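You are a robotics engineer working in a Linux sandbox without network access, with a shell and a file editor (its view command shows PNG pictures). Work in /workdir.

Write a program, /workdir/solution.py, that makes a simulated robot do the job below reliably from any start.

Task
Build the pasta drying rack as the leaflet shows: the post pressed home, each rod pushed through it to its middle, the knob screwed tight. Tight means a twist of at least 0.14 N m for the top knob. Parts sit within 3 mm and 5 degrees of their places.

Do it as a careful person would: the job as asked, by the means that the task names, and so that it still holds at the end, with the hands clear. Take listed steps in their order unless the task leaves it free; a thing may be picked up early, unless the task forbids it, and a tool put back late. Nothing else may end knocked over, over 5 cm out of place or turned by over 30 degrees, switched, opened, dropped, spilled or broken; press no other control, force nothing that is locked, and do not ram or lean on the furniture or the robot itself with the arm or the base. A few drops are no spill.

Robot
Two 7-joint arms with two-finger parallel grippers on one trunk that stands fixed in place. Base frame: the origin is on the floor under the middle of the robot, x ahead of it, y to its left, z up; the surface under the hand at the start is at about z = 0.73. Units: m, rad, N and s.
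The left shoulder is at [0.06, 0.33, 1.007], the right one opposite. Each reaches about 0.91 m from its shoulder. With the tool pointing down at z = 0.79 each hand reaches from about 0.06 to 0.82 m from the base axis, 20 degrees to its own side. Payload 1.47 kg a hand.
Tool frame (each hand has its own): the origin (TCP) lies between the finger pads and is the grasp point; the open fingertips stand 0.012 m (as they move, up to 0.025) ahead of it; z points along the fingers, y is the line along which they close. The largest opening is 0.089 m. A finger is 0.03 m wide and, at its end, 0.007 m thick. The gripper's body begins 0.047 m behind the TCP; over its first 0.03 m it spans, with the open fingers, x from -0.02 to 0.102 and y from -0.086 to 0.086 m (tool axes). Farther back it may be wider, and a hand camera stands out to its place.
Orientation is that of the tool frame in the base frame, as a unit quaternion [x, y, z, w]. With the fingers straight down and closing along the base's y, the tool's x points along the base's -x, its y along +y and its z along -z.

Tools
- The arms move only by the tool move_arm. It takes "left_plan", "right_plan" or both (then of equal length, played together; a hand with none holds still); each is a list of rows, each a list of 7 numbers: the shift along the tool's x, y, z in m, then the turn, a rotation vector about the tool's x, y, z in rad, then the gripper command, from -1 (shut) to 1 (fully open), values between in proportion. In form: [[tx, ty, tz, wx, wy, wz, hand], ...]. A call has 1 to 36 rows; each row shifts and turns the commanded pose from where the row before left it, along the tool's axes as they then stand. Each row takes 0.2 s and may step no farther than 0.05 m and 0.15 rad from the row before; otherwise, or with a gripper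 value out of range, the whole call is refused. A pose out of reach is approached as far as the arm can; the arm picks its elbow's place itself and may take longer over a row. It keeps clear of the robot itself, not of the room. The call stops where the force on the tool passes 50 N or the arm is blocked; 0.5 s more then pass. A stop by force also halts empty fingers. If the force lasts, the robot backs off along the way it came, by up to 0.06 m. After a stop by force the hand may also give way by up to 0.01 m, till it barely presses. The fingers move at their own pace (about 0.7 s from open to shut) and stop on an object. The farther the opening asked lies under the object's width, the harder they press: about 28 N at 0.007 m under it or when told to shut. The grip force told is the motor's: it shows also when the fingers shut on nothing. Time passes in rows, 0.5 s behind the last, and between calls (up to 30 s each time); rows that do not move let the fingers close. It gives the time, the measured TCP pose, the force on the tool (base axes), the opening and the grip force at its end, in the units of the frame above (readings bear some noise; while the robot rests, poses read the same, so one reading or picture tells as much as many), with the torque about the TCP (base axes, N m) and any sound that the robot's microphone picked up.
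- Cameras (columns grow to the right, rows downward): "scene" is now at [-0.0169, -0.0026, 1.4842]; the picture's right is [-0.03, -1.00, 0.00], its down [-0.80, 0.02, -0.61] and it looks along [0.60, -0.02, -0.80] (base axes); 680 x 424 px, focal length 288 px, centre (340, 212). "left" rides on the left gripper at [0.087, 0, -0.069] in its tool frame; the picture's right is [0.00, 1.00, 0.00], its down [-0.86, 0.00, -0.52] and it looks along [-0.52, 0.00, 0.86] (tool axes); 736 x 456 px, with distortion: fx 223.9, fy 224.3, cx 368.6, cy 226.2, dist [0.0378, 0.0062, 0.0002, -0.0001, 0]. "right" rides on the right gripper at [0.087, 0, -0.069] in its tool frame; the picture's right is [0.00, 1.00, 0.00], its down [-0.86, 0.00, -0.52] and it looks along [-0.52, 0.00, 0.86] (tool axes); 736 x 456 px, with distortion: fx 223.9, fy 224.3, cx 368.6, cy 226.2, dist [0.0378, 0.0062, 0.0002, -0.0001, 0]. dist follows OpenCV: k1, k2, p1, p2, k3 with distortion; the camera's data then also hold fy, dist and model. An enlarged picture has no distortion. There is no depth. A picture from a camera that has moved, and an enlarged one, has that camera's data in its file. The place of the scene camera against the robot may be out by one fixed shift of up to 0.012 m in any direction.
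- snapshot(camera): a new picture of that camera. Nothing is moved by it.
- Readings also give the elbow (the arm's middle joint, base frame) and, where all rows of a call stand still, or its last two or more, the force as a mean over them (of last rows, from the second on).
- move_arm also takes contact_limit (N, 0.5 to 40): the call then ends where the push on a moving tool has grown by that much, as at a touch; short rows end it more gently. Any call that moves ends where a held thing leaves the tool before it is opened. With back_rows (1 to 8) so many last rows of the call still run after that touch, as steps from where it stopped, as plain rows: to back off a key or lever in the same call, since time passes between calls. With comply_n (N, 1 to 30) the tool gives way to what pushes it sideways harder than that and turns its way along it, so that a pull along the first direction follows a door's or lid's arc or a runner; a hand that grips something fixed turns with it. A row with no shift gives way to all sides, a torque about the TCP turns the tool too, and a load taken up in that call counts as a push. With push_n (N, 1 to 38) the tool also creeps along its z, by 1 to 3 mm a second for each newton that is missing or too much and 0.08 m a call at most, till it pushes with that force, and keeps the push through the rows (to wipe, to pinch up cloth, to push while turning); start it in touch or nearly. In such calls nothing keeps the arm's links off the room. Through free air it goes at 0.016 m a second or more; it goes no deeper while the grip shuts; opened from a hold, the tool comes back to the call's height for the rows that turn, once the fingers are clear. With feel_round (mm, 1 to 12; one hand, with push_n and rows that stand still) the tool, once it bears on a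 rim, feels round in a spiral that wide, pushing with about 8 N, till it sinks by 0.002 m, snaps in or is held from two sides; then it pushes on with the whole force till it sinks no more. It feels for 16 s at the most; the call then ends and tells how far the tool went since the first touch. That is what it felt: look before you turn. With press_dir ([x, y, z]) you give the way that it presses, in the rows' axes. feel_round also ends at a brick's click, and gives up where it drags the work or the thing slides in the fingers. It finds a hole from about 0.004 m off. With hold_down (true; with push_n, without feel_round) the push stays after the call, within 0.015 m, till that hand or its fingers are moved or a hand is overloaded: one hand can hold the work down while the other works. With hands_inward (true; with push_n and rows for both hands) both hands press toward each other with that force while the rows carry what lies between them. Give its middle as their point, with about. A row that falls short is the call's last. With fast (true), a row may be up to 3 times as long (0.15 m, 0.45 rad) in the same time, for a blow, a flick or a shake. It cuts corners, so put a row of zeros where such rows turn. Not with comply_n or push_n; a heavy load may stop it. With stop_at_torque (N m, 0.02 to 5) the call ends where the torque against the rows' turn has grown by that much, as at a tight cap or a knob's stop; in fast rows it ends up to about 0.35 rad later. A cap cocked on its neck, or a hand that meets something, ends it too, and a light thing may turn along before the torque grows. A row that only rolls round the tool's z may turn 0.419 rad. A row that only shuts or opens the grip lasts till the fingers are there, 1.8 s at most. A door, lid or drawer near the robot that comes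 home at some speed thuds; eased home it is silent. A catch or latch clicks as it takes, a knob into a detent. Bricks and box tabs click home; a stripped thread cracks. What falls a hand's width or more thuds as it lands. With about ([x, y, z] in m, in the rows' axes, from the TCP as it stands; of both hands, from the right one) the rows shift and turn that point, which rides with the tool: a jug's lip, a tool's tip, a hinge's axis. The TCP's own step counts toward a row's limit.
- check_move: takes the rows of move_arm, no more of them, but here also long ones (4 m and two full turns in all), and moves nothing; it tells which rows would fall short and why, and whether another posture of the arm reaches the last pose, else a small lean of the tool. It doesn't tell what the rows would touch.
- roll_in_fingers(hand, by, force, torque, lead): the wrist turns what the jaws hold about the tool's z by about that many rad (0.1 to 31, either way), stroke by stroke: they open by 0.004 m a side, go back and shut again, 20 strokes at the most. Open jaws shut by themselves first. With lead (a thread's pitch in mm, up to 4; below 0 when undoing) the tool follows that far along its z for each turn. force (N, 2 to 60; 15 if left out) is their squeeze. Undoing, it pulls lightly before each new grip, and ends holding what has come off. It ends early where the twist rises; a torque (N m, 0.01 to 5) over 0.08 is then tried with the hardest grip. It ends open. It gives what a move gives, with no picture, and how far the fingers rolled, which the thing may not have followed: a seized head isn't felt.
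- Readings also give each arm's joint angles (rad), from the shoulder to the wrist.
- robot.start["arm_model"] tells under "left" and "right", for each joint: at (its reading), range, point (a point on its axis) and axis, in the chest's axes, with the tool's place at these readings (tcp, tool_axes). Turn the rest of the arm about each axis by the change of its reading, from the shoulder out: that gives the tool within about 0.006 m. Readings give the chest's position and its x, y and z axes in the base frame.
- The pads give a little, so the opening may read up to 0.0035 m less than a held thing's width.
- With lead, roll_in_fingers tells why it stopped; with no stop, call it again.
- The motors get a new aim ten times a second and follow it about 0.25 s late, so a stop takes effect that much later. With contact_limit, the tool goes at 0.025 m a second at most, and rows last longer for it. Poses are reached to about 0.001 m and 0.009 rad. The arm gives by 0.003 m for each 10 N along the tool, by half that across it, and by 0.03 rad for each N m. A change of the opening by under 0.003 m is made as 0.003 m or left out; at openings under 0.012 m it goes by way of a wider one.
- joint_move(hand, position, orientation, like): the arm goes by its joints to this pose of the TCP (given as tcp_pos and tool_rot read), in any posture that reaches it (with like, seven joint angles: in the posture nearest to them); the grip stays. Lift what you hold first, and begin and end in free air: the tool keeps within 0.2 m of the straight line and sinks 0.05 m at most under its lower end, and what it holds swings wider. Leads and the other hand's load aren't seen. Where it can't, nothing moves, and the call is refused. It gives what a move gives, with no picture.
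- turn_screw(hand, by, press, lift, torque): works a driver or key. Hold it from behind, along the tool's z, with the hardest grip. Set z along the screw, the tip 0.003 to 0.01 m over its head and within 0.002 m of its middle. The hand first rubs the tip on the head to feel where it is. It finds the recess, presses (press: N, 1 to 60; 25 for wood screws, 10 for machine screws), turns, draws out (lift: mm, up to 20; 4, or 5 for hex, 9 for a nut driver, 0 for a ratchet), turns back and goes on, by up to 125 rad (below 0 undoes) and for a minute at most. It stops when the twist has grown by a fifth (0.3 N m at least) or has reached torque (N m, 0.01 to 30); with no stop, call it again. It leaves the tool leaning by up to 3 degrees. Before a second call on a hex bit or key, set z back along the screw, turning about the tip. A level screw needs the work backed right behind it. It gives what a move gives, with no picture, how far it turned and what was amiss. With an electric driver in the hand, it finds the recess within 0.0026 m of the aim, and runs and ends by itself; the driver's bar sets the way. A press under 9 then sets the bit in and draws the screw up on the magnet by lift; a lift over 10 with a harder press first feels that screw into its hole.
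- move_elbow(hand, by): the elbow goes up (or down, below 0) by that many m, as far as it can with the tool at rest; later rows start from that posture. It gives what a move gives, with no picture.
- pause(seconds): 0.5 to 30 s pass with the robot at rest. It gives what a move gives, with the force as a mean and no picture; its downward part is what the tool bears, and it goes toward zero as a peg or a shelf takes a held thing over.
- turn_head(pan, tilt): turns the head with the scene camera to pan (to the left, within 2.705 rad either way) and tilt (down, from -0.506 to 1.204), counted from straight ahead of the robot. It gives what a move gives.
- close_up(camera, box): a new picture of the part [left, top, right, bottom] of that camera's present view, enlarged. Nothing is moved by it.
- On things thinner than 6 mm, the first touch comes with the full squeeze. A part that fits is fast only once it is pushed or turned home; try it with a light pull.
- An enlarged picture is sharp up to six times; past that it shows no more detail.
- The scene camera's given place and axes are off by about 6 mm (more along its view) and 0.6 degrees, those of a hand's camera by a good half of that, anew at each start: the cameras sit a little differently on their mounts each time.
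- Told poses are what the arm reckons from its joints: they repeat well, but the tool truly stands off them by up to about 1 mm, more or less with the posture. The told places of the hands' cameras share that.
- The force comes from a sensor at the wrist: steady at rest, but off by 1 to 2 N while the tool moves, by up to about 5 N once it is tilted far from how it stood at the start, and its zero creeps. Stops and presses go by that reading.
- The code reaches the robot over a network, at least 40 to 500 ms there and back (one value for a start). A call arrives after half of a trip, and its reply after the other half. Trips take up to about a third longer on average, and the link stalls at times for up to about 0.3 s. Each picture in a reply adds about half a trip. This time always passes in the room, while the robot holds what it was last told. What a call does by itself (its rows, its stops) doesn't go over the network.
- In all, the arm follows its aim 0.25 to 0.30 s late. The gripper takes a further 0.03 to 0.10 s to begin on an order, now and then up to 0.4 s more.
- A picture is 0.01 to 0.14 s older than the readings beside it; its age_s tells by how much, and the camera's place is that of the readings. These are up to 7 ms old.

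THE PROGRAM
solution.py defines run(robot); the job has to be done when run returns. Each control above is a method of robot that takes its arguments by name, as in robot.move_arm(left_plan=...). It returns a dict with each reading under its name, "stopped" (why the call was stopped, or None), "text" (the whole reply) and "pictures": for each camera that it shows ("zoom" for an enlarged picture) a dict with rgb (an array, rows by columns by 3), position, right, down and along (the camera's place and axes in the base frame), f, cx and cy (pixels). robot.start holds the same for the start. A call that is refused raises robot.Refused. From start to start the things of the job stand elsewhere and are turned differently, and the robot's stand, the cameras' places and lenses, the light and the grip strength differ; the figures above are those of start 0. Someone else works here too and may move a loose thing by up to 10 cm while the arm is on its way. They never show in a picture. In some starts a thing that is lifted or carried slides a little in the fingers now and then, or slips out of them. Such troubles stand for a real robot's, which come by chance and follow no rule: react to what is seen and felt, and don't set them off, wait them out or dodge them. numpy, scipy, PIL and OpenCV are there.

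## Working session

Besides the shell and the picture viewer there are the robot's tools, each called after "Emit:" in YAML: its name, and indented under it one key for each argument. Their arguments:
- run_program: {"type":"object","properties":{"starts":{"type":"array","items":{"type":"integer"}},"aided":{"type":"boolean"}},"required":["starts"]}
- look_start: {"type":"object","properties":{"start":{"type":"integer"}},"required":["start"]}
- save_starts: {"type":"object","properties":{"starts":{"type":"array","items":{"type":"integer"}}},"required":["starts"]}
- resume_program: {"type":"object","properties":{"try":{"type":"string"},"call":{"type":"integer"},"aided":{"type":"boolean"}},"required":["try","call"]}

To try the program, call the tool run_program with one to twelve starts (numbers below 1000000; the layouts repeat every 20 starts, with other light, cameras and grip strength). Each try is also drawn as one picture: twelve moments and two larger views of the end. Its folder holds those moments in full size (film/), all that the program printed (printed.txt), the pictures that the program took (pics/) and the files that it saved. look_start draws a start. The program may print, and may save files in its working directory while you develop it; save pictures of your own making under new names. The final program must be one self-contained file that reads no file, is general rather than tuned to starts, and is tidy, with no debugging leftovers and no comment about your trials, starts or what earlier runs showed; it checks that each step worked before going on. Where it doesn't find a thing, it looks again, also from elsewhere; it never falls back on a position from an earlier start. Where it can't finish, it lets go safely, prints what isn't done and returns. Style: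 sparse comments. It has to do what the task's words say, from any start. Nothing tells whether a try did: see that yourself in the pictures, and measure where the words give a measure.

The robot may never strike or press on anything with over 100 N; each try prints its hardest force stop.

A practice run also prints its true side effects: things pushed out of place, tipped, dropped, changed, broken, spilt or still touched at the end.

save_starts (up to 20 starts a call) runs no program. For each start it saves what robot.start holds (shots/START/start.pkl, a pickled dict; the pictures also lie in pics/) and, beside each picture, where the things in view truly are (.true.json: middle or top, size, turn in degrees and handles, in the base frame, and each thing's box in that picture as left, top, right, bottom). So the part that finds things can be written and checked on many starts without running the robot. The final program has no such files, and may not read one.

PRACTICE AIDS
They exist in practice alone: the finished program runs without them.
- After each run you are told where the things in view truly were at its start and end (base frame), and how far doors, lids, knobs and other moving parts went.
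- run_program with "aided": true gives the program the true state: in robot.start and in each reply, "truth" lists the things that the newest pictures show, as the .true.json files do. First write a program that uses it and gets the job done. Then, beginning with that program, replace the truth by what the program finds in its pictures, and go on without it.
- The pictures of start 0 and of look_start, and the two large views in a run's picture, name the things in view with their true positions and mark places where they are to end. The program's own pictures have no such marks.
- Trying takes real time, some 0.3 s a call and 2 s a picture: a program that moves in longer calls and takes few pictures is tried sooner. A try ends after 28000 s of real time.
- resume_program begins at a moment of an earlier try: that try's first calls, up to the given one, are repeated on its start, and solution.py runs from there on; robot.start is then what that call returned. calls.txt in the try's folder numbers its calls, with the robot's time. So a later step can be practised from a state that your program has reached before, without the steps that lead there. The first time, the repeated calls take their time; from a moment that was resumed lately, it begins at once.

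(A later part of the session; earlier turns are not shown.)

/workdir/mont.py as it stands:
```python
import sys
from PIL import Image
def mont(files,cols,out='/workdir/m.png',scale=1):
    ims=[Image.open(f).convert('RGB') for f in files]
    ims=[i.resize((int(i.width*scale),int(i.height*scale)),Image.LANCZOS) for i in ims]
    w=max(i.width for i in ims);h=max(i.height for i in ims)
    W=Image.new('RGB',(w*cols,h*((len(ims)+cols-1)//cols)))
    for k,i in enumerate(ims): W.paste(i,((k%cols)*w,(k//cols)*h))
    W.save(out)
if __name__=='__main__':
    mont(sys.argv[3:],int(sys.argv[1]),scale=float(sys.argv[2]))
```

```bash
cd /workdir; cat dev/p1_base.py dev/p1_geo.py dev/p4_eyes.py; cat dev/dbg1.py; cat dev/x7.py dev/x6.py
```

```text
"""Builds the pasta drying rack: feet, post, nine rods, knob."""
from contextlib import suppress
from itertools import product

import cv2
import numpy as np
from numpy.linalg import inv, norm
from scipy.spatial.distance import cdist
from scipy.spatial.transform import Rotation

PI = np.pi
EX, EY, EZ = np.eye(3)
MM = 0.001
DEG = PI / 180
FULL_OPENING = 0.089


class Trouble(Exception):
    """A step didn't work out."""


class OutOfReach(Trouble):
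    """No way was found to any of the poses asked for."""


def unit(v):
    v = np.asarray(v, float)
    return v / np.maximum(norm(v, axis=-1, keepdims=True), 1e-12)


def rot(w):
    return Rotation.from_rotvec(np.asarray(w, float)).as_matrix()


def rotvec(R):
    return Rotation.from_matrix(R).as_rotvec()


def pose(p=(0, 0, 0), R=None):
    T = np.eye(4)
    T[:3, 3] = p
    if R is not None:
        T[:3, :3] = R
    return T


def spin(w):
    return pose(R=rot(w))


def carry(T, X):
    return np.asarray(X, float) @ T[:3, :3].T + T[:3, 3]


def wrap(a, period=2 * PI):
    return (a + period / 2) % period - period / 2


def heading(v):
    return np.arctan2(v[1], v[0])


def toward(a):
    return np.stack([np.cos(a), np.sin(a), 0 * np.asarray(a)], -1)


def down(azimuth, lean=0.0):
    """Fingers down with the camera toward azimuth; lean tips the wrist to the camera's side."""
    return rot(EZ * azimuth) @ rot(EY * lean) @ np.diag([1.0, -1.0, -1.0])


def between(a, b):
    """The least rotation vector that takes direction a to b."""
    axis = np.cross(a, b)
    return unit(axis) * np.arctan2(norm(axis), np.dot(a, b))


def levelled(T):
    return pose(T[:3, 3], rot(between(T[:3, 2], EZ)) @ T[:3, :3])


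def backed(T, distance):
    """The tool pose T, drawn back along the fingers."""
    return T @ pose(-EZ * distance)


def raised(T, height):
    return pose(EZ * height) @ T


def camera_pose(pic):
    axes = np.column_stack([pic["right"], pic["down"], pic["along"]])
    return pose(pic["position"], Rotation.from_matrix(axes).as_matrix())


# The kit's dimensions; FOOT, NOTCH, MORTISE and TENON are half-widths, then the height.
FOOT = (0.12, 0.023, 0.03)
FOOT_END, FOOT_FLAT, NOTCH, BEVEL = 0.018, 0.06, 0.0237, 0.002
MORTISE = (0.0126, 0.0076)
TENON, TENON_BEVEL = (0.012, 0.007, 0.0268), 0.0025
POST_RADIUS, POST_HEIGHT, STUD_HEIGHT = 0.018, 0.3, 0.013
HOLE_RADIUS = 0.0063
HOLES = [(0.1225 + 0.01954 * k, (100 + 20 * k) * DEG) for k in range(9)]
PLAIN_HOLES = HOLES[:7] + HOLES[8:]
ROD_RADIUS, ROD_HALF = 0.006, 0.15
KNOB_RADIUS, KNOB_HEIGHT = 0.017, 0.03
KNOB_PITCH = 1.0  # mm a turn


class Eyes:
    """The three cameras and how each sits on its mount."""

    def __init__(self, robot, arms, rods):
        self.robot, self.arms, self.rods = robot, arms, rods
        pictures = robot.start["pictures"]
        self.wide = {name: dict(pic, rgb=None, size=pic["rgb"].shape[1::-1]) for name, pic in pictures.items()}
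        self.table = {name: table_colour(pic["rgb"]) for name, pic in pictures.items()}
        self.nominal = {side: inv(arm.tcp) @ camera_pose(self.wide[side]) for side, arm in arms.items()}
        self.nominal["scene"] = np.eye(4)
        self.mount = {name: Frame(T) for name, T in self.nominal.items()}

    def box(self, name, points, margin):
        """The part of the camera's picture that holds the points."""
        pic = self.wide[name]
        size = np.array(pic["size"], float)
        if points is None:
            return [0.0, 0.0, *map(float, size)]
        stance = self.arms[name].tcp if name in self.arms else camera_pose(pic)
        c = carry(inv(stance @ self.mount[name].T), points)
        depth = np.maximum(c[:, 2:], 0.02)
        spots = np.concatenate([c[:, :2] + s * margin for s in (1, -1)]) / np.tile(depth, (2, 1))
        r2 = np.minimum(np.sum(spots ** 2, 1, keepdims=True), 4)
        k1, k2 = pic.get("dist", (0, 0))[:2]
        uv = np.clip(spots * (1 + k1 * r2 + k2 * r2 ** 2) * pic["f"] + [pic["cx"], pic["cy"]], 0, size)
        extent = size * np.clip((np.ptp(uv, axis=0) / size).max(), 1 / 6, 1)
        corner = np.clip((uv.min(0) + uv.max(0) - extent) / 2, 0, size - extent)
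        return [float(v) for v in (*corner, *(corner + extent))]

    def view(self, name, points=None, margin=0.012):
        pic = self.robot.close_up(camera=name, box=self.box(name, points, margin))["pictures"]["zoom"]
        stance = Frame(camera_pose(pic) @ inv(self.nominal[name]), 0.5 * MM, 0.001)
        robot = [body for arm in self.arms.values() for body in arm.bodies()]
        return View(pic, [stance, self.mount[name]], self.table[name], [*robot, *self.rods.values()])

    def stand(self, arm, target, azimuth, lean, distance):
        """The tool pose from which the hand's camera sees the target clear of the fingers."""
        away = (target - arm.shoulder) * [1, 1, 0]
        R = rot(np.cross(unit(away), EZ) * np.clip(2.5 * (norm(away) - 0.58), 0, 0.5)) @ down(azimuth, lean)
        eye = target - distance * R @ rot(EY * -0.26) @ EZ
        return pose(eye - R @ self.mount[arm.side].T[:3, 3], R)



_n = [0]
_fit = fit
def fit(scenes, reach=8 * MM):
    _fit(scenes, reach); _last[:] = [scenes]
_last = [None]
def show(tag, scenes=None):
    scenes = scenes or _last[0]
    _n[0] += 1
    for k, (v, b) in enumerate(scenes):
        draw(v, b, f'd{_n[0]:03d}_{tag}_{k}.jpg')
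    log(f'  d{_n[0]:03d}', tag, [[round(float(match(v, x, b)), 2) for x in (b if len(b) < 5 else b[:3] + b[-1:])] for v, b in scenes])
def _hook(cls, name, after):
    if not hasattr(cls, name): return
    f = getattr(cls, name)
    def g(self, *a, **k):
        try: r = f(self, *a, **k)
        except Trouble as e:
            log('  TROUBLE in', name, e)
            if _last[0] and name in ('in_hand', 'calibrate', 'sight', 'rod_offset', 'find_rack', 'knob_gap'): show('bad_' + name)
            raise
        after(self, r, *a, **k); return r
    setattr(cls, name, g)
def _ex(self, r, arm, shape, *a):
    log('  examine', NAMES[shape], None if r is None else (six(r[0]), middle(shape, r[0])))
def _truth(self, word, near):
    t = self.robot.truth
    if t:
        c = [x['centre'] for x in t if word in x['name']]
        if c: return min(c, key=lambda p: norm(np.subtract(p, near)))
_hook(Job, 'examine', _ex)
_hook(Job, 'take', lambda self, r, arm, shape, T, goal: (log('  take', r, six(goal)), show('take' if r else 'bad_take')))
_hook(Job, 'pick', lambda self, r, *a, **k: log('  held', six(r)))
_hook(Job, 'travel', lambda self, r, arm, *c, **k: r and log('  choice', r, 'of', len(c)))
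_hook(Job, 'park', lambda self, r, *a, **k: None)
_recognise = recognise
def recognise(view, shape, T, reach):
    r = _recognise(view, shape, T, reach)
    log('  recognise', NAMES[shape], 'far' if reach > 0.012 else 'hand', middle(shape, r[0]), 'axis', r[0][:3, 2].round(2), 'share %.2f' % r[1])
    if r[1] < 0.75 or shape is KNOB:
        _n[0] += 1; draw(view, [Body(shape, Frame(r[0]))], f'd{_n[0]:03d}_rec.jpg'); log(f'  d{_n[0]:03d}')
    return r
_routes = Mover.routes
def _rts(self, arm, goal, height):
    for way in _routes(self, arm, goal, height):
        if self.post:
            P = np.array(arm.trace(way, 0.015, 0.1))
            log('  route', arm.side, 'len %.2f' % norm(np.diff(P[:, :3, 3], axis=0), axis=1).sum(), 'top %.2f' % P[:, 2, 3].max(), 'room %.3f' % self.clearance(arm, P).min())
        yield way
Mover.routes = _rts
_hook(Job, 'in_hand', lambda self, r, arm, shape, held, *a, **k: (log('  in hand', six(inv(held) @ r)), show('inhand')))
_hook(Job, 'sight', lambda self, r, arm, shape, held, *a, **k: (log('  sight: held moved', six(inv(held) @ r), 'rack', six(self.rack.T)), show('sight')))
_hook(Job, 'rod_offset', lambda self, r, k, *a: (log('  rod offset', k, six(self.rods[k].frames[2].T), 'at', self.rods[k].T[:3, 3], 'rack', six(self.rack.T), 'true', _truth(self, 'drying rod', self.rods[k].T[:3, 3])), show('offset')))
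_hook(Job, 'fit_rods', lambda self, r, views, rods: len(rods) > 1 and (log('  all rods', np.array([x.frames[2].T[2, 3] * 1000 for x in rods]).round(1), np.round(r, 2)), show('rods')))
_hook(Job, 'knob_gap', lambda self, r: (log('  knob gap', six(self.knob.frames[2].T)), show('gap')))
_hook(Job, 'find_rack', lambda self, r: (log('  find rack', six(self.rack.T)), show('rack')))
_hook(Job, 'calibrate', lambda self, r, *a: (log('  calib', six(self.rack.T), {n: six(inv(self.eyes.nominal[n]) @ m.T) for n, m in self.eyes.mount.items()}), log('  calib', [round(float(match(v, b[0])), 2) for v, b in _last[0]])))
_hook(Job, 'mate', lambda self, r, arm, home, *a, **k: log('  mate end', six(inv(home) @ arm.tcp)))
_hook(Arm, 'trim', lambda self, r, goal, *a, **k: log('  trim', six(inv(goal) @ self.tcp)))

_G = dict(LOWER=LOWER, CROSS=CROSS, POST=POST, ROD=ROD, KNOB=KNOB, Frame=Frame, Body=Body, Arm=Arm, Eyes=Eyes, Job=Job)
def save_job(job, path):
    class P(_pk.Pickler):
        def persistent_id(s, o):
            if o is job.robot: return 'robot'
            for k, v in _G.items():
                if o is v: return k
    with open(path, 'wb') as f: P(f, 4).dump(job)
def load_job(robot, path):
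    class U(_pk.Unpickler):
        def persistent_load(s, k): return robot if k == 'robot' else _G[k]
    job = U(open(path, 'rb')).load()
    return job
_attempt = Job.attempt
def _att(self, name, *a):
    i = [s[0] for s in self.steps()].index(name)
    log(f'== step {i} {name} after call {self.robot.n} cpu {_time.process_time():.0f} wall {_time.time() - _t0:.0f}')
    save_job(self, f'ck{i:02d}.pkl')
    return _attempt(self, name, *a)
Job.attempt = _att
_t0 = _time.time()
_run = run
RESUME = None
def run(robot):
    import traceback
    try:
        robot = Spy(robot)
        if RESUME:
            job = load_job(robot, f'/workdir/runs/{RESUME[0]}/ck{RESUME[1]:02d}.pkl')
            robot.n = RESUME[2]
            if len(RESUME) > 3: RESUME[3](job)
            else: job.work(RESUME[1])
        else: _run(robot)
        log(f'== end cpu {_time.process_time():.0f} wall {_time.time() - _t0:.0f}')
    except Exception:
        log(traceback.format_exc()); print(traceback.format_exc()[-600:])
# practice harness: three rods only, and the program's own hand lets parts fall on the way, to exercise the recovery
def _run(robot):
    job = Job(robot)
    HOLES[:] = [HOLES[0], HOLES[4], HOLES[8]]
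    rs = np.random.RandomState(int(abs(robot.start['left_tcp_pos'][0] * 1e4 + robot.start['pictures']['scene']['rgb'].sum())) % 100000)
    todo = {ROD: [0, 1, 1], CROSS: [1], POST: [rs.rand() < 0.5], LOWER: [rs.rand() < 0.25], KNOB: [1]}
    left = {ROD: 3, CROSS: 1, POST: int(rs.rand() < 0.5), LOWER: int(rs.rand() < 0.25), KNOB: 1}
    last = [None]
    _go = Arm.go
    def go(self, *goals, **o):
        if self.load and o.get('step') == 0.025 and left[self.load.shape] and (self.load.shape is not ROD or job.rods):
            s = self.load.shape
            if s is ROD and left[s] == 1 and len(job.rods) < 2: return _go(self, *goals, **o)
            P = self.trace(goals, 0.025, o.get('turn', 0.14))
            if len(P) > 3:
                left[s] -= 1
                n = min(rs.randint(4, 23 if s is ROD else 14), len(P))
                self.play(P[:n])
                log('  TEST DROP', NAMES[s], n, self.tcp[:3, 3])
                self.grip(self.opening + 0.012); self.grip(0)
                raise Trouble(f'test drop {NAMES[s]} row {n} at {self.tcp[:3, 3].round(2)}')
        return _go(self, *goals, **o)
    Arm.go = go
    job.work()
def exp(job):
    r = job.robot
    for a in job.arms:
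        a.read(r.start); a.aim = a.tcp.copy()
    steps = list(job.steps())
    job.find_rack()
    for s in steps[1:2]: job.attempt(*s)
    r.snapshot(camera='scene')
RESUME = ('027_start104', 1, 91, exp)
```

```bash
cd /workdir; cat lg.sh; ./lg.sh 029_start72 860 930 260; ls runs/029_start72 | head -20; ls runs/029_start72/film
```

```text
#!/bin/bash
# lg.sh run from to
d=$(ls -d /workdir/runs/$1* | head -1); awk -v a=${2:-0} -v b=${3:-99999} '{ if (match($0,/^#[0-9]+/)) n=substr($0,2,RLENGTH-1)+0; if (n>=a && n<=b) print }' $d/log.txt | grep -v '^#[0-9]* pic' | sed 's/array(//g; s/, /,/g; s/  */ /g' | cut -c1-${4:-330}
#860 t=1545.6 L n=6 p=[0.5962,0.0246,0.8888] F=[-0.22,-1.0,1.0] T=[0.17,0.03,-0.02] op=0.0116/28.0 q=[0.9,0.4,-0.6,1.9,1.2,0.8,1.3] ey=0.22 
#861 t=1550.4 L n=20 contact_limit=3 p=[0.6058,-0.0141,0.8892] F=[-1.55,-0.85,1.22] T=[0.27,0.05,-0.15] op=0.0116/27.3 q=[0.9,0.5,-0.6,1.8,1.3,0.8,1.4] ey=0.20 
#862 t=1551.6 L n=1 p=[0.6058,-0.014,0.8894] F=[-0.44,-1.08,1.21] T=[0.2,0.01,0.0] op=0.0276/0.1 q=[0.9,0.5,-0.6,1.8,1.3,0.8,1.4] ey=0.20 
#863 t=1554.0 L n=8 p=[0.5735,0.0464,0.9686] F=[-0.1,-1.0,1.3] T=[0.2,0.05,0.03] op=0.0276/0.1 q=[1.1,0.1,-0.6,2.1,1.0,0.5,1.8] ey=0.28 
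 rod offset 0 [-0.19 0.16 0.32 -0.29 0.81 -0. ] at [ 0.6369 -0.1413 0.8841] rack [ 636.34 -142.52 731.47 -0.33 0.19 3.67] true None
 d131 offset [[0.92,0.78,0.76,0.74],[0.88,0.95,0.86,0.69]]
 route left len 0.49 top 1.05 room 0.059
 route left len 0.71 top 1.15 room 0.058
#866 check ok 5
#867 t=1560.7 L n=22 p=[0.3907,0.45,1.0501] F=[1.1,-0.8,1.8] T=[0.12,0.16,-0.01] op=0.0276/0.1 q=[0.9,-0.8,-0.9,2.2,-0.6,1.6,0.2] ey=0.50 
#868 t=1562.0 pause L n=0 seconds=0.5 p=[0.3907,0.4498,1.0501] F=[1.03,-0.59,1.81] T=[0.09,0.16,-0.01] op=0.0276/0.0 q=[0.9,-0.8,-0.9,2.2,-0.6,1.6,0.2] ey=0.50 
#868 t=1562.0 pause R n=0 seconds=0.5 p=[0.6344,-0.1385,1.0478] F=[-0.16,0.69,6.0] T=[0.09,-0.1,0.04] op=0.0355/27.4 q=[0.9,0.6,-0.9,1.1,0.5,1.6,1.9] ey=-0.20 
#869 t=1563.8 R n=1 p=[0.6343,-0.1386,1.0478] F=[-0.12,0.33,1.25] T=[-0.02,-0.01,-0.01] op=0.0553/0.0 q=[0.9,0.6,-0.9,1.2,0.5,1.6,1.9] ey=-0.20 
#870 t=1565.1 R n=2 p=[0.6341,-0.1385,1.1051] F=[0.1,0.0,0.4] T=[0.01,0.02,0.0] op=0.0553/0.1 q=[0.7,0.7,-0.8,0.8,0.5,1.8,1.9] ey=-0.22 
 route right len 0.01 top 1.12 room 0.005
#871 check ok 10
#872 t=1571.5 R n=26 p=[0.6374,-0.1412,1.1163] F=[0.0,0.0,0.4] T=[-0.01,-0.01,0.0] op=0.0652/0.0 q=[0.5,0.7,-0.3,0.7,0.2,1.8,-1.2] ey=-0.25 
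#873 t=1572.4 R n=1 p=[0.637,-0.1408,1.1199] F=[-0.4,-0.1,0.4] T=[0.01,-0.08,-0.01] op=0.0652/0.2 q=[0.5,0.6,-0.3,0.7,0.2,1.8,-1.2] ey=-0.25 
#874 t=1576.0 R n=4 contact_limit=6 p=[0.6374,-0.1408,1.0495] F=[-0.1,0.1,0.5] T=[-0.02,-0.02,0.0] op=0.0652/0.0 q=[0.5,0.5,-0.3,1.1,0.2,1.5,-1.2] ey=-0.25 
#875 t=1577.4 R n=3 contact_limit=8 p=[0.6374,-0.141,1.0498] F=[-0.06,0.07,0.56] T=[-0.02,-0.04,0.0] op=0.0652/0.1 q=[0.5,0.5,-0.4,1.1,0.2,1.5,-1.2] ey=-0.25 
 trim [-0.43 0.06 -0.33 -0.25 -0.07 0.15]
#876 t=1578.8 R n=1 p=[0.6373,-0.1409,1.0498] F=[-0.18,0.11,0.57] T=[-0.03,-0.04,0.0] op=0.0359/27.9 q=[0.5,0.5,-0.4,1.1,0.2,1.5,-1.2] ey=-0.25 
#877 t=1585.4 R n=25 p=[0.6371,-0.1409,1.0477] F=[1.3,1.0,0.6] T=[0.2,-0.03,0.05] op=0.0355/27.7 q=[0.7,0.6,-0.6,1.1,0.3,1.5,0.2] ey=-0.23 
 find rack [ 651.45 -140.2 730.2 0.16 0.04 -76.92]
 d132 rack [[0.75,0.9,0.36]]
 route left len 0.43 top 1.05 room 0.073
#879 check ok 6
#880 t=1591.5 L n=21 p=[0.5863,0.0479,1.0488] F=[0.0,-0.5,1.5] T=[0.16,0.08,0.0] op=0.0276/0.0 q=[1.0,0.0,-0.6,2.0,0.7,0.6,2.1] ey=0.30 
 TROUBLE in rod_offset the rod is not where it was left
 d133 bad_rod_offset [[0.79,0.81,0.45,0.44],[0.86,0.91,0.46,0.45]]
#883 t=1594.5 pause L n=0 seconds=0.5 p=[0.5859,0.0485,1.0488] F=[0.11,-0.55,1.31] T=[0.15,0.1,-0.02] op=0.0276/0.0 q=[1.0,0.0,-0.6,2.0,0.7,0.6,2.1] ey=0.30 
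#883 t=1594.5 pause R n=0 seconds=0.5 p=[0.6373,-0.1408,1.0475] F=[0.84,1.04,0.27] T=[0.2,0.0,0.08] op=0.0355/27.5 q=[0.7,0.6,-0.6,1.1,0.3,1.5,0.2] ey=-0.23 
#884 t=1595.7 L n=1 p=[0.586,0.0485,1.0487] F=[0.12,-0.53,1.32] T=[0.16,0.08,-0.01] op=0.0477/0.0 q=[1.0,0.0,-0.6,2.0,0.7,0.6,2.1] ey=0.30 
#885 t=1596.9 L n=2 p=[0.5643,0.0806,1.0948] F=[0.1,-1.0,1.2] T=[0.21,0.07,0.02] op=0.0477/0.0 q=[1.1,-0.1,-0.7,2.0,0.4,0.7,2.3] ey=0.35 
 route left len 0.40 top 1.09 room 0.210
 route left len 0.55 top 1.15 room 0.197
#886 check ok 4
#887 t=1602.0 L n=20 p=[0.3901,0.4494,1.0491] F=[0.9,-1.0,2.0] T=[0.13,0.12,-0.01] op=0.0477/0.0 q=[1.0,-0.9,-0.9,2.2,-0.6,1.6,0.3] ey=0.52 
#888 t=1603.3 pause L n=0 seconds=0.5 p=[0.3898,0.4498,1.0489] F=[0.84,-0.67,2.01] T=[0.1,0.09,-0.01] op=0.0477/0.0 q=[1.0,-0.9,-0.9,2.2,-0.6,1.6,0.3] ey=0.52 
#888 t=1603.3 pause R n=0 seconds=0.5 p=[0.6373,-0.1406,1.0474] F=[0.51,0.49,0.34] T=[0.23,-0.01,0.06] op=0.0355/28.0 q=[0.7,0.6,-0.6,1.1,0.3,1.5,0.2] ey=-0.23 
#889 t=1605.4 R n=1 p=[0.6375,-0.1407,1.0475] F=[-0.13,0.03,-0.1] T=[0.01,-0.09,-0.01] op=0.0553/0.1 q=[0.7,0.5,-0.6,1.1,0.3,1.5,0.3] ey=-0.23 
#890 t=1606.6 R n=2 p=[0.6379,-0.1404,1.1073] F=[-0.2,0.2,0.0] T=[-0.02,-0.04,-0.01] op=0.0553/0.1 q=[0.6,0.6,-0.6,0.8,0.3,1.8,0.3] ey=-0.24 
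 route right len 0.54 top 1.11 room 0.014
 route right len 0.51 top 1.15 room 0.015
#891 check ok 4
#892 t=1610.9 R n=16 p=[0.3886,-0.45,1.0493] F=[-0.3,0.4,0.3] T=[-0.04,-0.05,-0.01] op=0.0553/0.0 q=[0.8,-0.8,-0.8,2.2,-0.5,1.5,0.2] ey=-0.49 
 find rack [ 652.27 -141.4 729.53 0.08 0.12 -76.86]
 d134 rack [[0.81,0.9,0.47]]
#894 t=1612.8 pause L n=0 seconds=0.5 p=[0.39,0.45,1.0489] F=[0.52,-0.37,1.67] T=[0.04,0.06,0.0] op=0.0477/0.0 q=[1.0,-0.9,-0.9,2.2,-0.6,1.6,0.3] ey=0.52 
#894 t=1612.8 pause R n=0 seconds=0.5 p=[0.3887,-0.4495,1.0494] F=[-0.29,0.18,0.37] T=[-0.03,-0.04,-0.01] op=0.0553/0.0 q=[0.8,-0.8,-0.8,2.2,-0.5,1.5,0.2] ey=-0.49 
#895 t=1614.1 pause L n=0 seconds=0.5 p=[0.39,0.45,1.0489] F=[0.54,-0.39,1.67] T=[0.06,0.06,0.0] op=0.0477/0.1 q=[1.0,-0.9,-0.9,2.2,-0.6,1.6,0.3] ey=0.52 
#895 t=1614.1 pause R n=0 seconds=0.5 p=[0.3887,-0.4495,1.0494] F=[-0.28,0.18,0.38] T=[-0.04,-0.04,-0.01] op=0.0553/0.1 q=[0.8,-0.8,-0.8,2.2,-0.5,1.5,0.2] ey=-0.49 
 find rack [ 652.24 -142.39 729.52 0.18 0.17 -76.73]
 d135 rack [[0.83,0.9,0.46]]
 route left len 0.39 top 1.12 room 0.210
#898 check ok 3
#899 t=1619.6 L n=16 p=[0.5698,0.0911,1.1215] F=[-0.4,-1.1,1.1] T=[0.2,0.01,0.06] op=0.0097/0.1 q=[1.6,-0.4,-1.2,2.1,0.6,0.6,1.5] ey=0.42 
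 all rods [ -1. -33.4 -8.6] [0.93 0.61 0.92]
 d136 rods [[0.84,0.91,0.59,0.43],[0.62,0.83,0.88,0.92]]
 route left len 0.39 top 1.12 room 0.189
 route left len 0.52 top 1.15 room 0.192
#901 check ok 3
#902 t=1625.3 L n=15 p=[0.3895,0.4493,1.05] F=[0.7,-1.1,1.8] T=[0.16,0.11,0.0] op=0.0097/0.1 q=[0.9,-0.9,-0.9,2.2,-0.6,1.6,0.3] ey=0.52 
#903 t=1626.6 pause L n=0 seconds=0.5 p=[0.3896,0.4494,1.0498] F=[1.02,-0.92,1.73] T=[0.13,0.13,-0.01] op=0.0097/0.0 q=[0.9,-0.9,-0.9,2.2,-0.6,1.6,0.3] ey=0.52 
#903 t=1626.6 pause R n=0 seconds=0.5 p=[0.3888,-0.4495,1.0494] F=[-0.13,0.14,0.54] T=[-0.01,-0.02,0.0] op=0.0553/0.1 q=[0.8,-0.8,-0.8,2.2,-0.5,1.5,0.2] ey=-0.49 
 route right len 0.51 top 1.15 room 0.014
#904 check right hand would fall short: row 3 (row 3: the arm is stretched; short by 0.006 m and 0.0 rad; another posture of the arm reaches the last pose) 6
 route right len 0.51 top 1.15 room 0.014
#905 check right hand would fall short: row 6,7 (row 6: joint 1 at its end (1 is at the shoulder); short by 0.012 m and 0.087 rad; another posture of the arm reaches the last pose) 9
 route right len 0.51 top 1.15 room 0.014
#906 check right hand would fall short: row 3 (row 3: the arm is stretched; short by 0.006 m and 0.0 rad; another posture of the arm reaches the last pose) 6
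 route right len 0.51 top 1.15 room 0.014
#907 check right hand would fall short: row 6,7 (row 6: joint 1 at its end (1 is at the shoulder); short by 0.012 m and 0.087 rad; another posture of the arm reaches the last pose) 9
#908 t=1633.1 joint_move R n=0 p=[0.3899,-0.4497,1.0494] F=[0.1,0.1,0.7] T=[-0.03,0.01,-0.01] op=0.0553/0.1 q=[-2.2,0.8,2.3,2.2,-0.6,1.6,0.2] ey=-0.50 
 route right len 0.51 top 1.15 room 0.014
#909 check right hand would fall short: row 3,4 (row 3: the arm is stretched; short by 0.009 m and 0.0 rad; another posture of the arm reaches the last pose) 6
 route right len 0.51 top 1.15 room 0.014
#910 check right hand would fall short: row 6,7 (row 6: the arm is stretched; short by 0.009 m and 0.07 rad; another posture of the arm reaches the last pose) 9
 TROUBLE in travel the right hand found no way
#911 t=1634.9 pause L n=0 seconds=0.5 p=[0.3898,0.4494,1.0496] F=[0.83,-0.83,1.73] T=[0.09,0.15,-0.01] op=0.0097/0.1 q=[1.0,-0.9,-0.9,2.2,-0.6,1.6,0.3] ey=0.52 
#911 t=1634.9 pause R n=0 seconds=0.5 p=[0.3901,-0.4497,1.0492] F=[0.14,0.18,0.56] T=[-0.04,-0.01,-0.01] op=0.0553/0.0 q=[-2.2,0.8,2.3,2.2,-0.6,1.6,0.2] ey=-0.50 
#912 t=1636.2 pause L n=0 seconds=0.5 p=[0.3898,0.4494,1.0496] F=[0.83,-0.82,1.72] T=[0.11,0.12,0.0] op=0.0097/0.0 q=[1.0,-0.9,-0.9,2.2,-0.6,1.6,0.3] ey=0.52 
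#912 t=1636.2 pause R n=0 seconds=0.5 p=[0.3902,-0.4497,1.0492] F=[0.14,0.18,0.55] T=[-0.02,0.0,-0.01] op=0.0553/0.0 q=[-2.2,0.8,2.3,2.2,-0.6,1.6,0.2] ey=-0.50 
#913 t=1641.2 joint_move R n=0 p=[0.3898,-0.4501,1.0494] F=[-0.2,0.1,0.3] T=[-0.01,-0.04,0.0] op=0.0553/0.1 q=[0.9,-0.8,-0.9,2.2,-0.6,1.6,0.2] ey=-0.50 
 find rack [ 653.8 -142.32 729.47 0.37 0.33 -76.01]
 d137 rack [[0.87,0.9,0.75]]
#915 t=1643.2 pause L n=0 seconds=0.5 p=[0.3898,0.4495,1.0496] F=[0.63,-0.84,1.71] T=[0.14,0.07,0.0] op=0.0097/0.0 q=[0.9,-0.9,-0.9,2.2,-0.6,1.6,0.3] ey=0.52 
#915 t=1643.2 pause R n=0 seconds=0.5 p=[0.3898,-0.4502,1.0498] F=[-0.17,0.12,0.3] T=[-0.03,-0.04,0.0] op=0.0553/0.0 q=[0.9,-0.8,-0.8,2.2,-0.6,1.6,0.2] ey=-0.50 
#916 t=1644.5 pause L n=0 seconds=0.5 p=[0.3898,0.4495,1.0496] F=[0.58,-0.84,1.71] T=[0.15,0.06,-0.01] op=0.0097/0.1 q=[0.9,-0.9,-0.9,2.2,-0.6,1.6,0.3] ey=0.52 
#916 t=1644.5 pause R n=0 seconds=0.5 p=[0.3898,-0.4502,1.0498] F=[-0.17,0.12,0.31] T=[-0.01,-0.04,-0.01] op=0.0553/0.0 q=[0.9,-0.8,-0.8,2.2,-0.6,1.6,0.2] ey=-0.50 
 find rack [ 654.31 -143.51 729.54 0.34 0.34 -75.89]
 d138 rack [[0.88,0.91,0.8]]
 route left len 0.39 top 1.12 room 0.180
#919 check ok 3
#920 t=1649.9 L n=16 p=[0.5682,0.0891,1.1195] F=[-0.3,-0.6,1.1] T=[0.16,0.03,0.02] op=0.0097/0.1 q=[1.6,-0.4,-1.2,2.1,0.6,0.6,1.5] ey=0.42 
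 all rods [-0.7 1.3 -9.5] [0.92 0.77 0.92]
 d139 rods [[0.89,0.91,0.81,0.69],[0.57,0.96,0.89,0.92]]
 route left len 0.39 top 1.12 room 0.165
 route left len 0.52 top 1.15 room 0.168
#922 check ok 3
#923 t=1655.7 L n=15 p=[0.3904,0.4493,1.0499] F=[1.1,-1.1,1.7] T=[0.14,0.16,-0.01] op=0.0097/0.0 q=[1.0,-0.9,-0.9,2.2,-0.6,1.6,0.3] ey=0.52 
#924 t=1656.9 pause L n=0 seconds=0.5 p=[0.3903,0.4497,1.0498] F=[0.88,-0.82,1.64] T=[0.1,0.12,-0.01] op=0.0097/0.1 q=[1.0,-0.9,-0.9,2.2,-0.6,1.6,0.3] ey=0.52 
#924 t=1656.9 pause R n=0 seconds=0.5 p=[0.3902,-0.4502,1.0495] F=[-0.29,0.04,0.5] T=[0.01,-0.07,-0.01] op=0.0553/0.0 q=[0.9,-0.8,-0.8,2.2,-0.6,1.6,0.2] ey=-0.50 
 route right len 0.51 top 1.15 room 0.014
#925 check right hand would fall short: row 3,4 (row 3: the arm is stretched; short by 0.009 m and 0.0 rad; another posture of the arm reaches the last pose) 8
 route right len 0.51 top 1.15 room 0.014
#926 check right hand would fall short: row 6,7 (row 6: joint 1 at its end (1 is at the shoulder); short by 0.014 m and 0.105 rad; another posture of the arm reaches the last pose) 11
 route right len 0.51 top 1.15 room 0.014
#927 check right hand would fall short: row 3,4 (row 3: the arm is stretched; short by 0.009 m and 0.0 rad; another posture of the arm reaches the last pose) 8
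 route right len 0.51 top 1.15 room 0.014
#928 check right hand would fall short: row 6,7 (row 6: joint 1 at its end (1 is at the shoulder); short by 0.014 m and 0.105 rad; another posture of the arm reaches the last pose) 11
#929 t=1663.1 joint_move R n=0 p=[0.3903,-0.4503,1.0493] F=[-0.4,-0.1,0.4] T=[0.02,-0.06,0.0] op=0.0553/0.1 q=[-2.2,0.8,2.3,2.2,-0.6,1.6,0.2] ey=-0.50 
 route right len 0.51 top 1.15 room 0.014
#930 check right hand would fall short: row 3,4 (row 3: the arm is stretched; short by 0.008 m and 0.0 rad; another posture of the arm reaches the last pose) 8
 route right len 0.51 top 1.15 room 0.014
calls.txt
ck00.pkl
ck01.pkl
ck02.pkl
ck03.pkl
ck04.pkl
ck05.pkl
ck06.pkl
ck07.pkl
ck08.pkl
ck09.pkl
ck10.pkl
d001_rec.jpg
d002_rec.jpg
d003_take_0.jpg
d004_inhand_0.jpg
d005_take_0.jpg
d005_take_1.jpg
d006_rack_0.jpg
d007_take_0.jpg
00_0s.png
01_52s.png
02_107s.png
03_149s.png
04_242s.png
05_378s.png
06_589s.png
07_772s.png
08_956s.png
09_1131s.png
10_1466s.png
11_1788s.png
```

```bash
cd /workdir; ./lg.sh 029_start72 545 600 300; cat runs/029_start72/printed.txt | tail -30
```

```text
#546 t=855.8 R n=5 contact_limit=6 p=[0.545,-0.2652,0.7832] F=[-0.9,0.5,1.9] T=[-0.02,-0.07,-0.02] op=0.0488/0.1 q=[2.3,-0.8,-2.1,2.0,-0.7,1.0,0.8] ey=-0.46 ['stopped in row 5 (right hand): touch']
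#547 t=856.8 R n=1 p=[0.5477,-0.2669,0.7975] F=[-0.4,-0.1,0.3] T=[-0.01,-0.04,-0.01] op=0.0488/0.1 q=[2.3,-0.8,-2.1,1.9,-0.7,1.1,0.8] ey=-0.46 
#548 t=858.0 R n=1 p=[0.548,-0.2667,0.7978] F=[-0.33,0.1,0.47] T=[-0.03,-0.05,0.0] op=0.0369/0.0 q=[2.3,-0.8,-2.1,1.9,-0.7,1.1,0.8] ey=-0.46 
#549 t=860.3 R n=9 contact_limit=6 p=[0.5465,-0.2668,0.7845] F=[-1.3,0.1,3.5] T=[-0.11,-0.03,-0.02] op=0.0369/0.2 q=[2.3,-0.8,-2.1,2.0,-0.7,1.0,0.8] ey=-0.46 ['stopped in row 8 (right hand): touch']
#550 t=861.8 R n=4 push_n=8 press_dir=[0.16 0. 0.99] p=[0.5467,-0.2665,0.7841] F=[-1.79,-0.55,7.19] T=[-0.2,-0.09,-0.02] op=0.0372/1.2 q=[2.3,-0.8,-2.1,2.0,-0.7,1.0,0.8] ey=-0.46 
#551 t=862.8 R n=1 p=[0.5467,-0.2665,0.7844] F=[-1.5,0.5,3.9] T=[-0.14,-0.05,-0.02] op=0.0372/0.2 q=[2.3,-0.8,-2.1,2.0,-0.7,1.1,0.8] ey=-0.46 
#552 t=864.0 R n=1 p=[0.5473,-0.2674,0.7846] F=[-0.82,-1.1,5.01] T=[-0.13,-0.07,-0.02] op=0.0325/28.1 q=[2.3,-0.8,-2.1,2.0,-0.7,1.1,0.8] ey=-0.46 
#553 t=868.6 R n=19 push_n=8 press_dir=[ 0.15 -0. 0.99] p=[0.5518,-0.2317,0.7749] F=[-0.4,-0.2,0.8] T=[0.06,-0.02,-0.02] op=0.0315/27.6 q=[2.4,-0.8,-2.1,1.9,-0.7,1.0,0.8] ey=-0.45 
#554 t=869.8 R n=1 p=[0.5519,-0.2319,0.7748] F=[-0.24,-0.25,0.47] T=[0.03,-0.05,-0.01] op=0.0488/0.0 q=[2.4,-0.8,-2.1,1.9,-0.7,1.0,0.8] ey=-0.45 
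#555 t=871.0 R n=2 p=[0.5616,-0.2338,0.8342] F=[-0.2,-0.3,0.4] T=[0.03,-0.02,-0.01] op=0.0488/0.1 q=[2.4,-0.8,-2.0,1.8,-0.7,1.2,0.8] ey=-0.45 
 take False [ 543.72 -265.91 772.87 -177.73 15.84 14.25]
 d075 bad_take [[0.78],[0.65]]
 route right len 0.07 top 0.89 room -0.011
#556 check ok 2
#557 t=873.0 R n=5 p=[0.5232,-0.2648,0.8911] F=[-0.2,-0.2,0.6] T=[0.03,-0.03,-0.01] op=0.0488/0.2 q=[2.1,-0.6,-1.7,2.0,-0.6,1.2,0.5] ey=-0.46 
 recognise knob hand [ 0.5468 -0.2311 0.7452] axis [ 0.04 -0.02 -1. ] share 0.78
 d076
 examine knob ([ 546.21,-230.82, 760.19, 179.09, 0. , 3.68]),[ 0.5468,-0.2311, 0.7452]))
 route right len 0.09 top 0.88 room 0.036
#560 check ok 3
#561 t=878.3 R n=9 p=[0.4857,-0.2438,0.7996] F=[-0.1,0.0,0.6] T=[-0.02,0.04,0.02] op=0.0488/0.0 q=[1.6,-1.0,-1.8,2.7,-2.7,0.7,1.8] ey=-0.58 
 route right len 0.05 top 0.86 room 0.070
#563 check ok 3
#564 t=881.5 R n=8 p=[0.479,-0.2421,0.8602] F=[-0.1,-0.2,0.5] T=[0.01,0.0,0.01] op=0.0488/0.0 q=[1.6,-0.7,-1.4,2.5,-1.1,0.7,0.8] ey=-0.51 
 recognise knob hand [ 0.5466 -0.2307 0.7511] axis [-0.02 -0.1 1. ] share 0.73
 d077
 examine knob ([ 546.92,-229.21, 736.22, 5.57, -1.13, -0.21]),[ 0.5466,-0.2307, 0.7511]))
 route right len 0.06 top 0.86 room 0.016
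#567 check ok 3
#568 t=886.4 R n=9 p=[0.5433,-0.2378,0.8348] F=[-0.5,-0.2,0.5] T=[0.0,-0.06,0.01] op=0.0488/0.1 q=[2.0,-0.9,-1.7,2.1,-1.0,1.1,-0.3] ey=-0.52 
#570 t=890.4 R n=5 contact_limit=6 p=[0.5466,-0.2322,0.7651] F=[-0.1,-0.1,0.5] T=[0.0,-0.01,0.01] op=0.0488/0.1 q=[2.2,-1.0,-1.9,2.1,-1.2,1.0,-0.2] ey=-0.52 
#571 t=891.6 R n=1 p=[0.5464,-0.2324,0.7654] F=[-0.1,-0.08,0.81] T=[0.04,-0.01,0.0] op=0.0329/27.9 q=[2.2,-1.0,-1.9,2.1,-1.2,1.0,-0.2] ey=-0.52 
 take True [ 546.35 -231.73 765.87 -151.56 -93.04 -7.39]
 d078 take [[0.73],[0.65]]
 held [ 0.25 -0.63 29.55 -152.12 -93.93 -0.77]
#572 check ok 6
#573 t=897.2 R n=22 p=[0.3904,-0.4498,1.0492] F=[-0.1,-0.2,0.4] T=[0.02,-0.02,0.0] op=0.0329/27.6 q=[1.1,-1.0,-0.9,2.2,-0.7,1.7,0.4] ey=-0.55 ['heard: thud']
#574 t=898.4 joint_move R n=0 p=[0.39,-0.45,1.0495] F=[-0.2,0.1,0.2] T=[-0.02,-0.02,0.0] op=0.0329/28.1 q=[0.9,-0.8,-0.9,2.2,-0.6,1.6,0.2] ey=-0.50 
 route right len 0.30 top 1.04 room 0.042
#575 check ok 3
#576 t=902.6 R n=15 p=[0.5389,-0.3058,0.8097] F=[0.0,-0.2,0.5] T=[0.02,0.01,0.0] op=0.0329/28.5 q=[1.9,-0.8,-1.8,2.2,-1.0,0.9,-0.4] ey=-0.52 
 route right len 0.96 top 1.12 room 0.033
#577 check ok 10
#578 t=910.9 R n=36 p=[0.3331,-0.2357,1.1246] F=[-0.1,-0.1,0.5] T=[0.01,-0.03,0.0] op=0.0329/28.5 q=[0.8,-0.7,-0.3,2.1,-0.2,1.6,1.1] ey=-0.44 
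#579 t=914.3 R n=13 p=[0.5668,-0.0574,1.1241] F=[-0.1,0.0,0.4] T=[0.0,-0.02,-0.01] op=0.0329/28.0 q=[0.7,0.4,-0.4,1.0,0.2,1.7,1.0] ey=-0.23 
 TROUBLE in in_hand the knob has slipped
 d079 bad_in_hand [[0.45]]
#581 t=916.1 pause L n=0 seconds=0.5 p=[0.3907,0.4499,1.0495] F=[0.68,0.08,1.52] T=[-0.01,0.09,0.01] op=0.0104/0.1 q=[0.8,-0.7,-0.8,2.2,-0.5,1.5,0.2] ey=0.48 
#581 t=916.1 pause R n=0 seconds=0.5 p=[0.5666,-0.0576,1.1244] F=[-0.1,0.04,0.4] T=[0.0,-0.02,-0.01] op=0.0329/27.9 q=[0.7,0.4,-0.4,1.0,0.2,1.7,1.0] ey=-0.23 
#582 t=917.3 pause L n=0 seconds=0.5 p=[0.3907,0.4499,1.0495] F=[0.69,0.06,1.51] T=[-0.03,0.1,0.0] op=0.0104/0.1 q=[0.8,-0.7,-0.8,2.2,-0.5,1.5,0.2] ey=0.48 
#582 t=917.3 pause R n=0 seconds=0.5 p=[0.5666,-0.0575,1.1244] F=[-0.09,0.05,0.4] T=[-0.01,0.01,-0.01] op=0.0329/28.1 q=[0.7,0.4,-0.4,1.0,0.2,1.7,1.0] ey=-0.23 
#583 t=920.1 R n=5 contact_limit=10 p=[0.5668,-0.0583,1.1747] F=[0.0,0.0,0.3] T=[0.0,0.0,-0.01] op=0.0329/27.5 q=[0.6,0.7,-0.3,0.4,0.2,2.1,1.0] ey=-0.22 
 route right len 0.88 top 1.17 room -0.000
#584 check ok 9
#585 t=955.8 R n=36 contact_limit=10 p=[0.5422,-0.2658,0.8097] F=[-0.1,-0.2,0.3] T=[0.02,-0.01,0.01] op=0.0329/27.8 q=[0.4,0.3,-0.3,2.2,0.3,0.6,-1.2] ey=-0.29 
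#586 t=958.2 R n=2 contact_limit=10 p=[0.5467,-0.23,0.8058] F=[0.1,-0.1,0.3] T=[0.0,0.03,0.01] op=0.0329/28.2 q=[0.4,0.3,-0.3,2.2,0.3,0.6,-1.1] ey=-0.28 
#587 t=961.0 R n=13 contact_limit=4 p=[0.5461,-0.231,0.7745] F=[-0.4,-0.1,0.4] T=[-0.01,-0.06,-0.01] op=0.0329/28.2 q=[0.4,0.4,-0.2,2.2,0.3,0.5,-1.1] ey=-0.28 ['stopped in row 10 (right hand): touch']
#588 t=962.1 R n=1 p=[0.5463,-0.2305,0.7754] F=[0.0,-0.54,0.71] T=[0.04,-0.02,-0.01] op=0.0412/0.1 q=[0.4,0.4,-0.2,2.2,0.3,0.5,-1.1] ey=-0.28 
#589 t=963.5 R n=2 p=[0.5423,-0.2356,0.8348] F=[-0.1,-0.1,0.6] T=[0.0,0.0,0.0] op=0.0412/0.1 q=[0.4,0.2,-0.3,2.2,0.2,0.7,-1.1] ey=-0.29 
 route right len 0.48 top 1.05 room 0.021
 route right len 0.70 top 1.15 room 0.021
#590 check ok 4
#591 t=968.0 R n=17 p=[0.3902,-0.4489,1.0501] F=[-0.1,0.0,0.5] T=[0.01,-0.02,-0.01] op=0.0412/0.0 q=[0.0,-0.5,-0.3,2.2,-0.1,1.4,-0.2] ey=-0.35 
#592 t=969.9 joint_move R n=0 p=[0.3902,-0.4502,1.0498] F=[-0.1,-0.2,0.4] T=[0.02,-0.01,0.0] op=0.0412/0.0 q=[0.9,-0.8,-0.8,2.2,-0.6,1.6,0.2] ey=-0.50 
 find rack [ 629.99 -142.74 730.31 -0.13 -0.03 20.7 ]
 d080 rack [[0.91,0.83,0.38]]
 recognise knob far [ 0.5543 -0.2314 0.7373] axis [-0.04 0.02 -1. ] share 0.84
 d081
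 recognise knob far [0.3662 0.1548 0.734 ] axis [-0.06 -0.99 0.09] share 0.60
 d082
 recognise knob far [0.3649 0.1239 0.7368] axis [-0.04 -0.99 0.1 ] share 0.56
 d083
 route right len 0.29 top 1.04 room 0.010
fit the cross foot: test drop cross foot row 10 at [ 0.63 -0.41  0.84]
stand the post in the feet: test drop post row 11 at [ 0.6  -0.29  0.98]
rod 2: test drop rod row 17 at [0.57 0.16 1.01]
rod 2: test drop rod row 22 at [0.54 0.17 1.01]
rod 3: test drop rod row 13 at [0.59 0.19 1.08]
screw the knob tight: test drop knob row 7 at [ 0.5  -0.3   0.81]
screw the knob tight: the knob has slipped
screw the knob tight: the right hand fell short by 0.259 m (stopped in row 11 (right hand): the held thing left the tool; the commanded pose is now the measured one)
screw the knob tight: the knob would not go onto its stud
screw the knob tight: the right hand fell short by 0.251 m (stopped in row 13 (right hand): the held thing left the tool; the commanded pose is now the measured one)
look the rack over: the rod is not where it was left
look the rack over: the right hand found no way
look the rack over: the right hand found no way
look the rack over: the right hand found no way
look the rack over: the right hand found no way
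look the rack over: the right hand found no way
look the rack over: the right hand found no way
not done: look the rack over
```

```bash
cd /workdir; python3 mont.py 2 1.0 runs/029_start72/film/08_956s.png runs/029_start72/film/09_1131s.png runs/029_start72/film/10_1466s.png runs/029_start72/film/11_1788s.png
```

```text
(no output)
```

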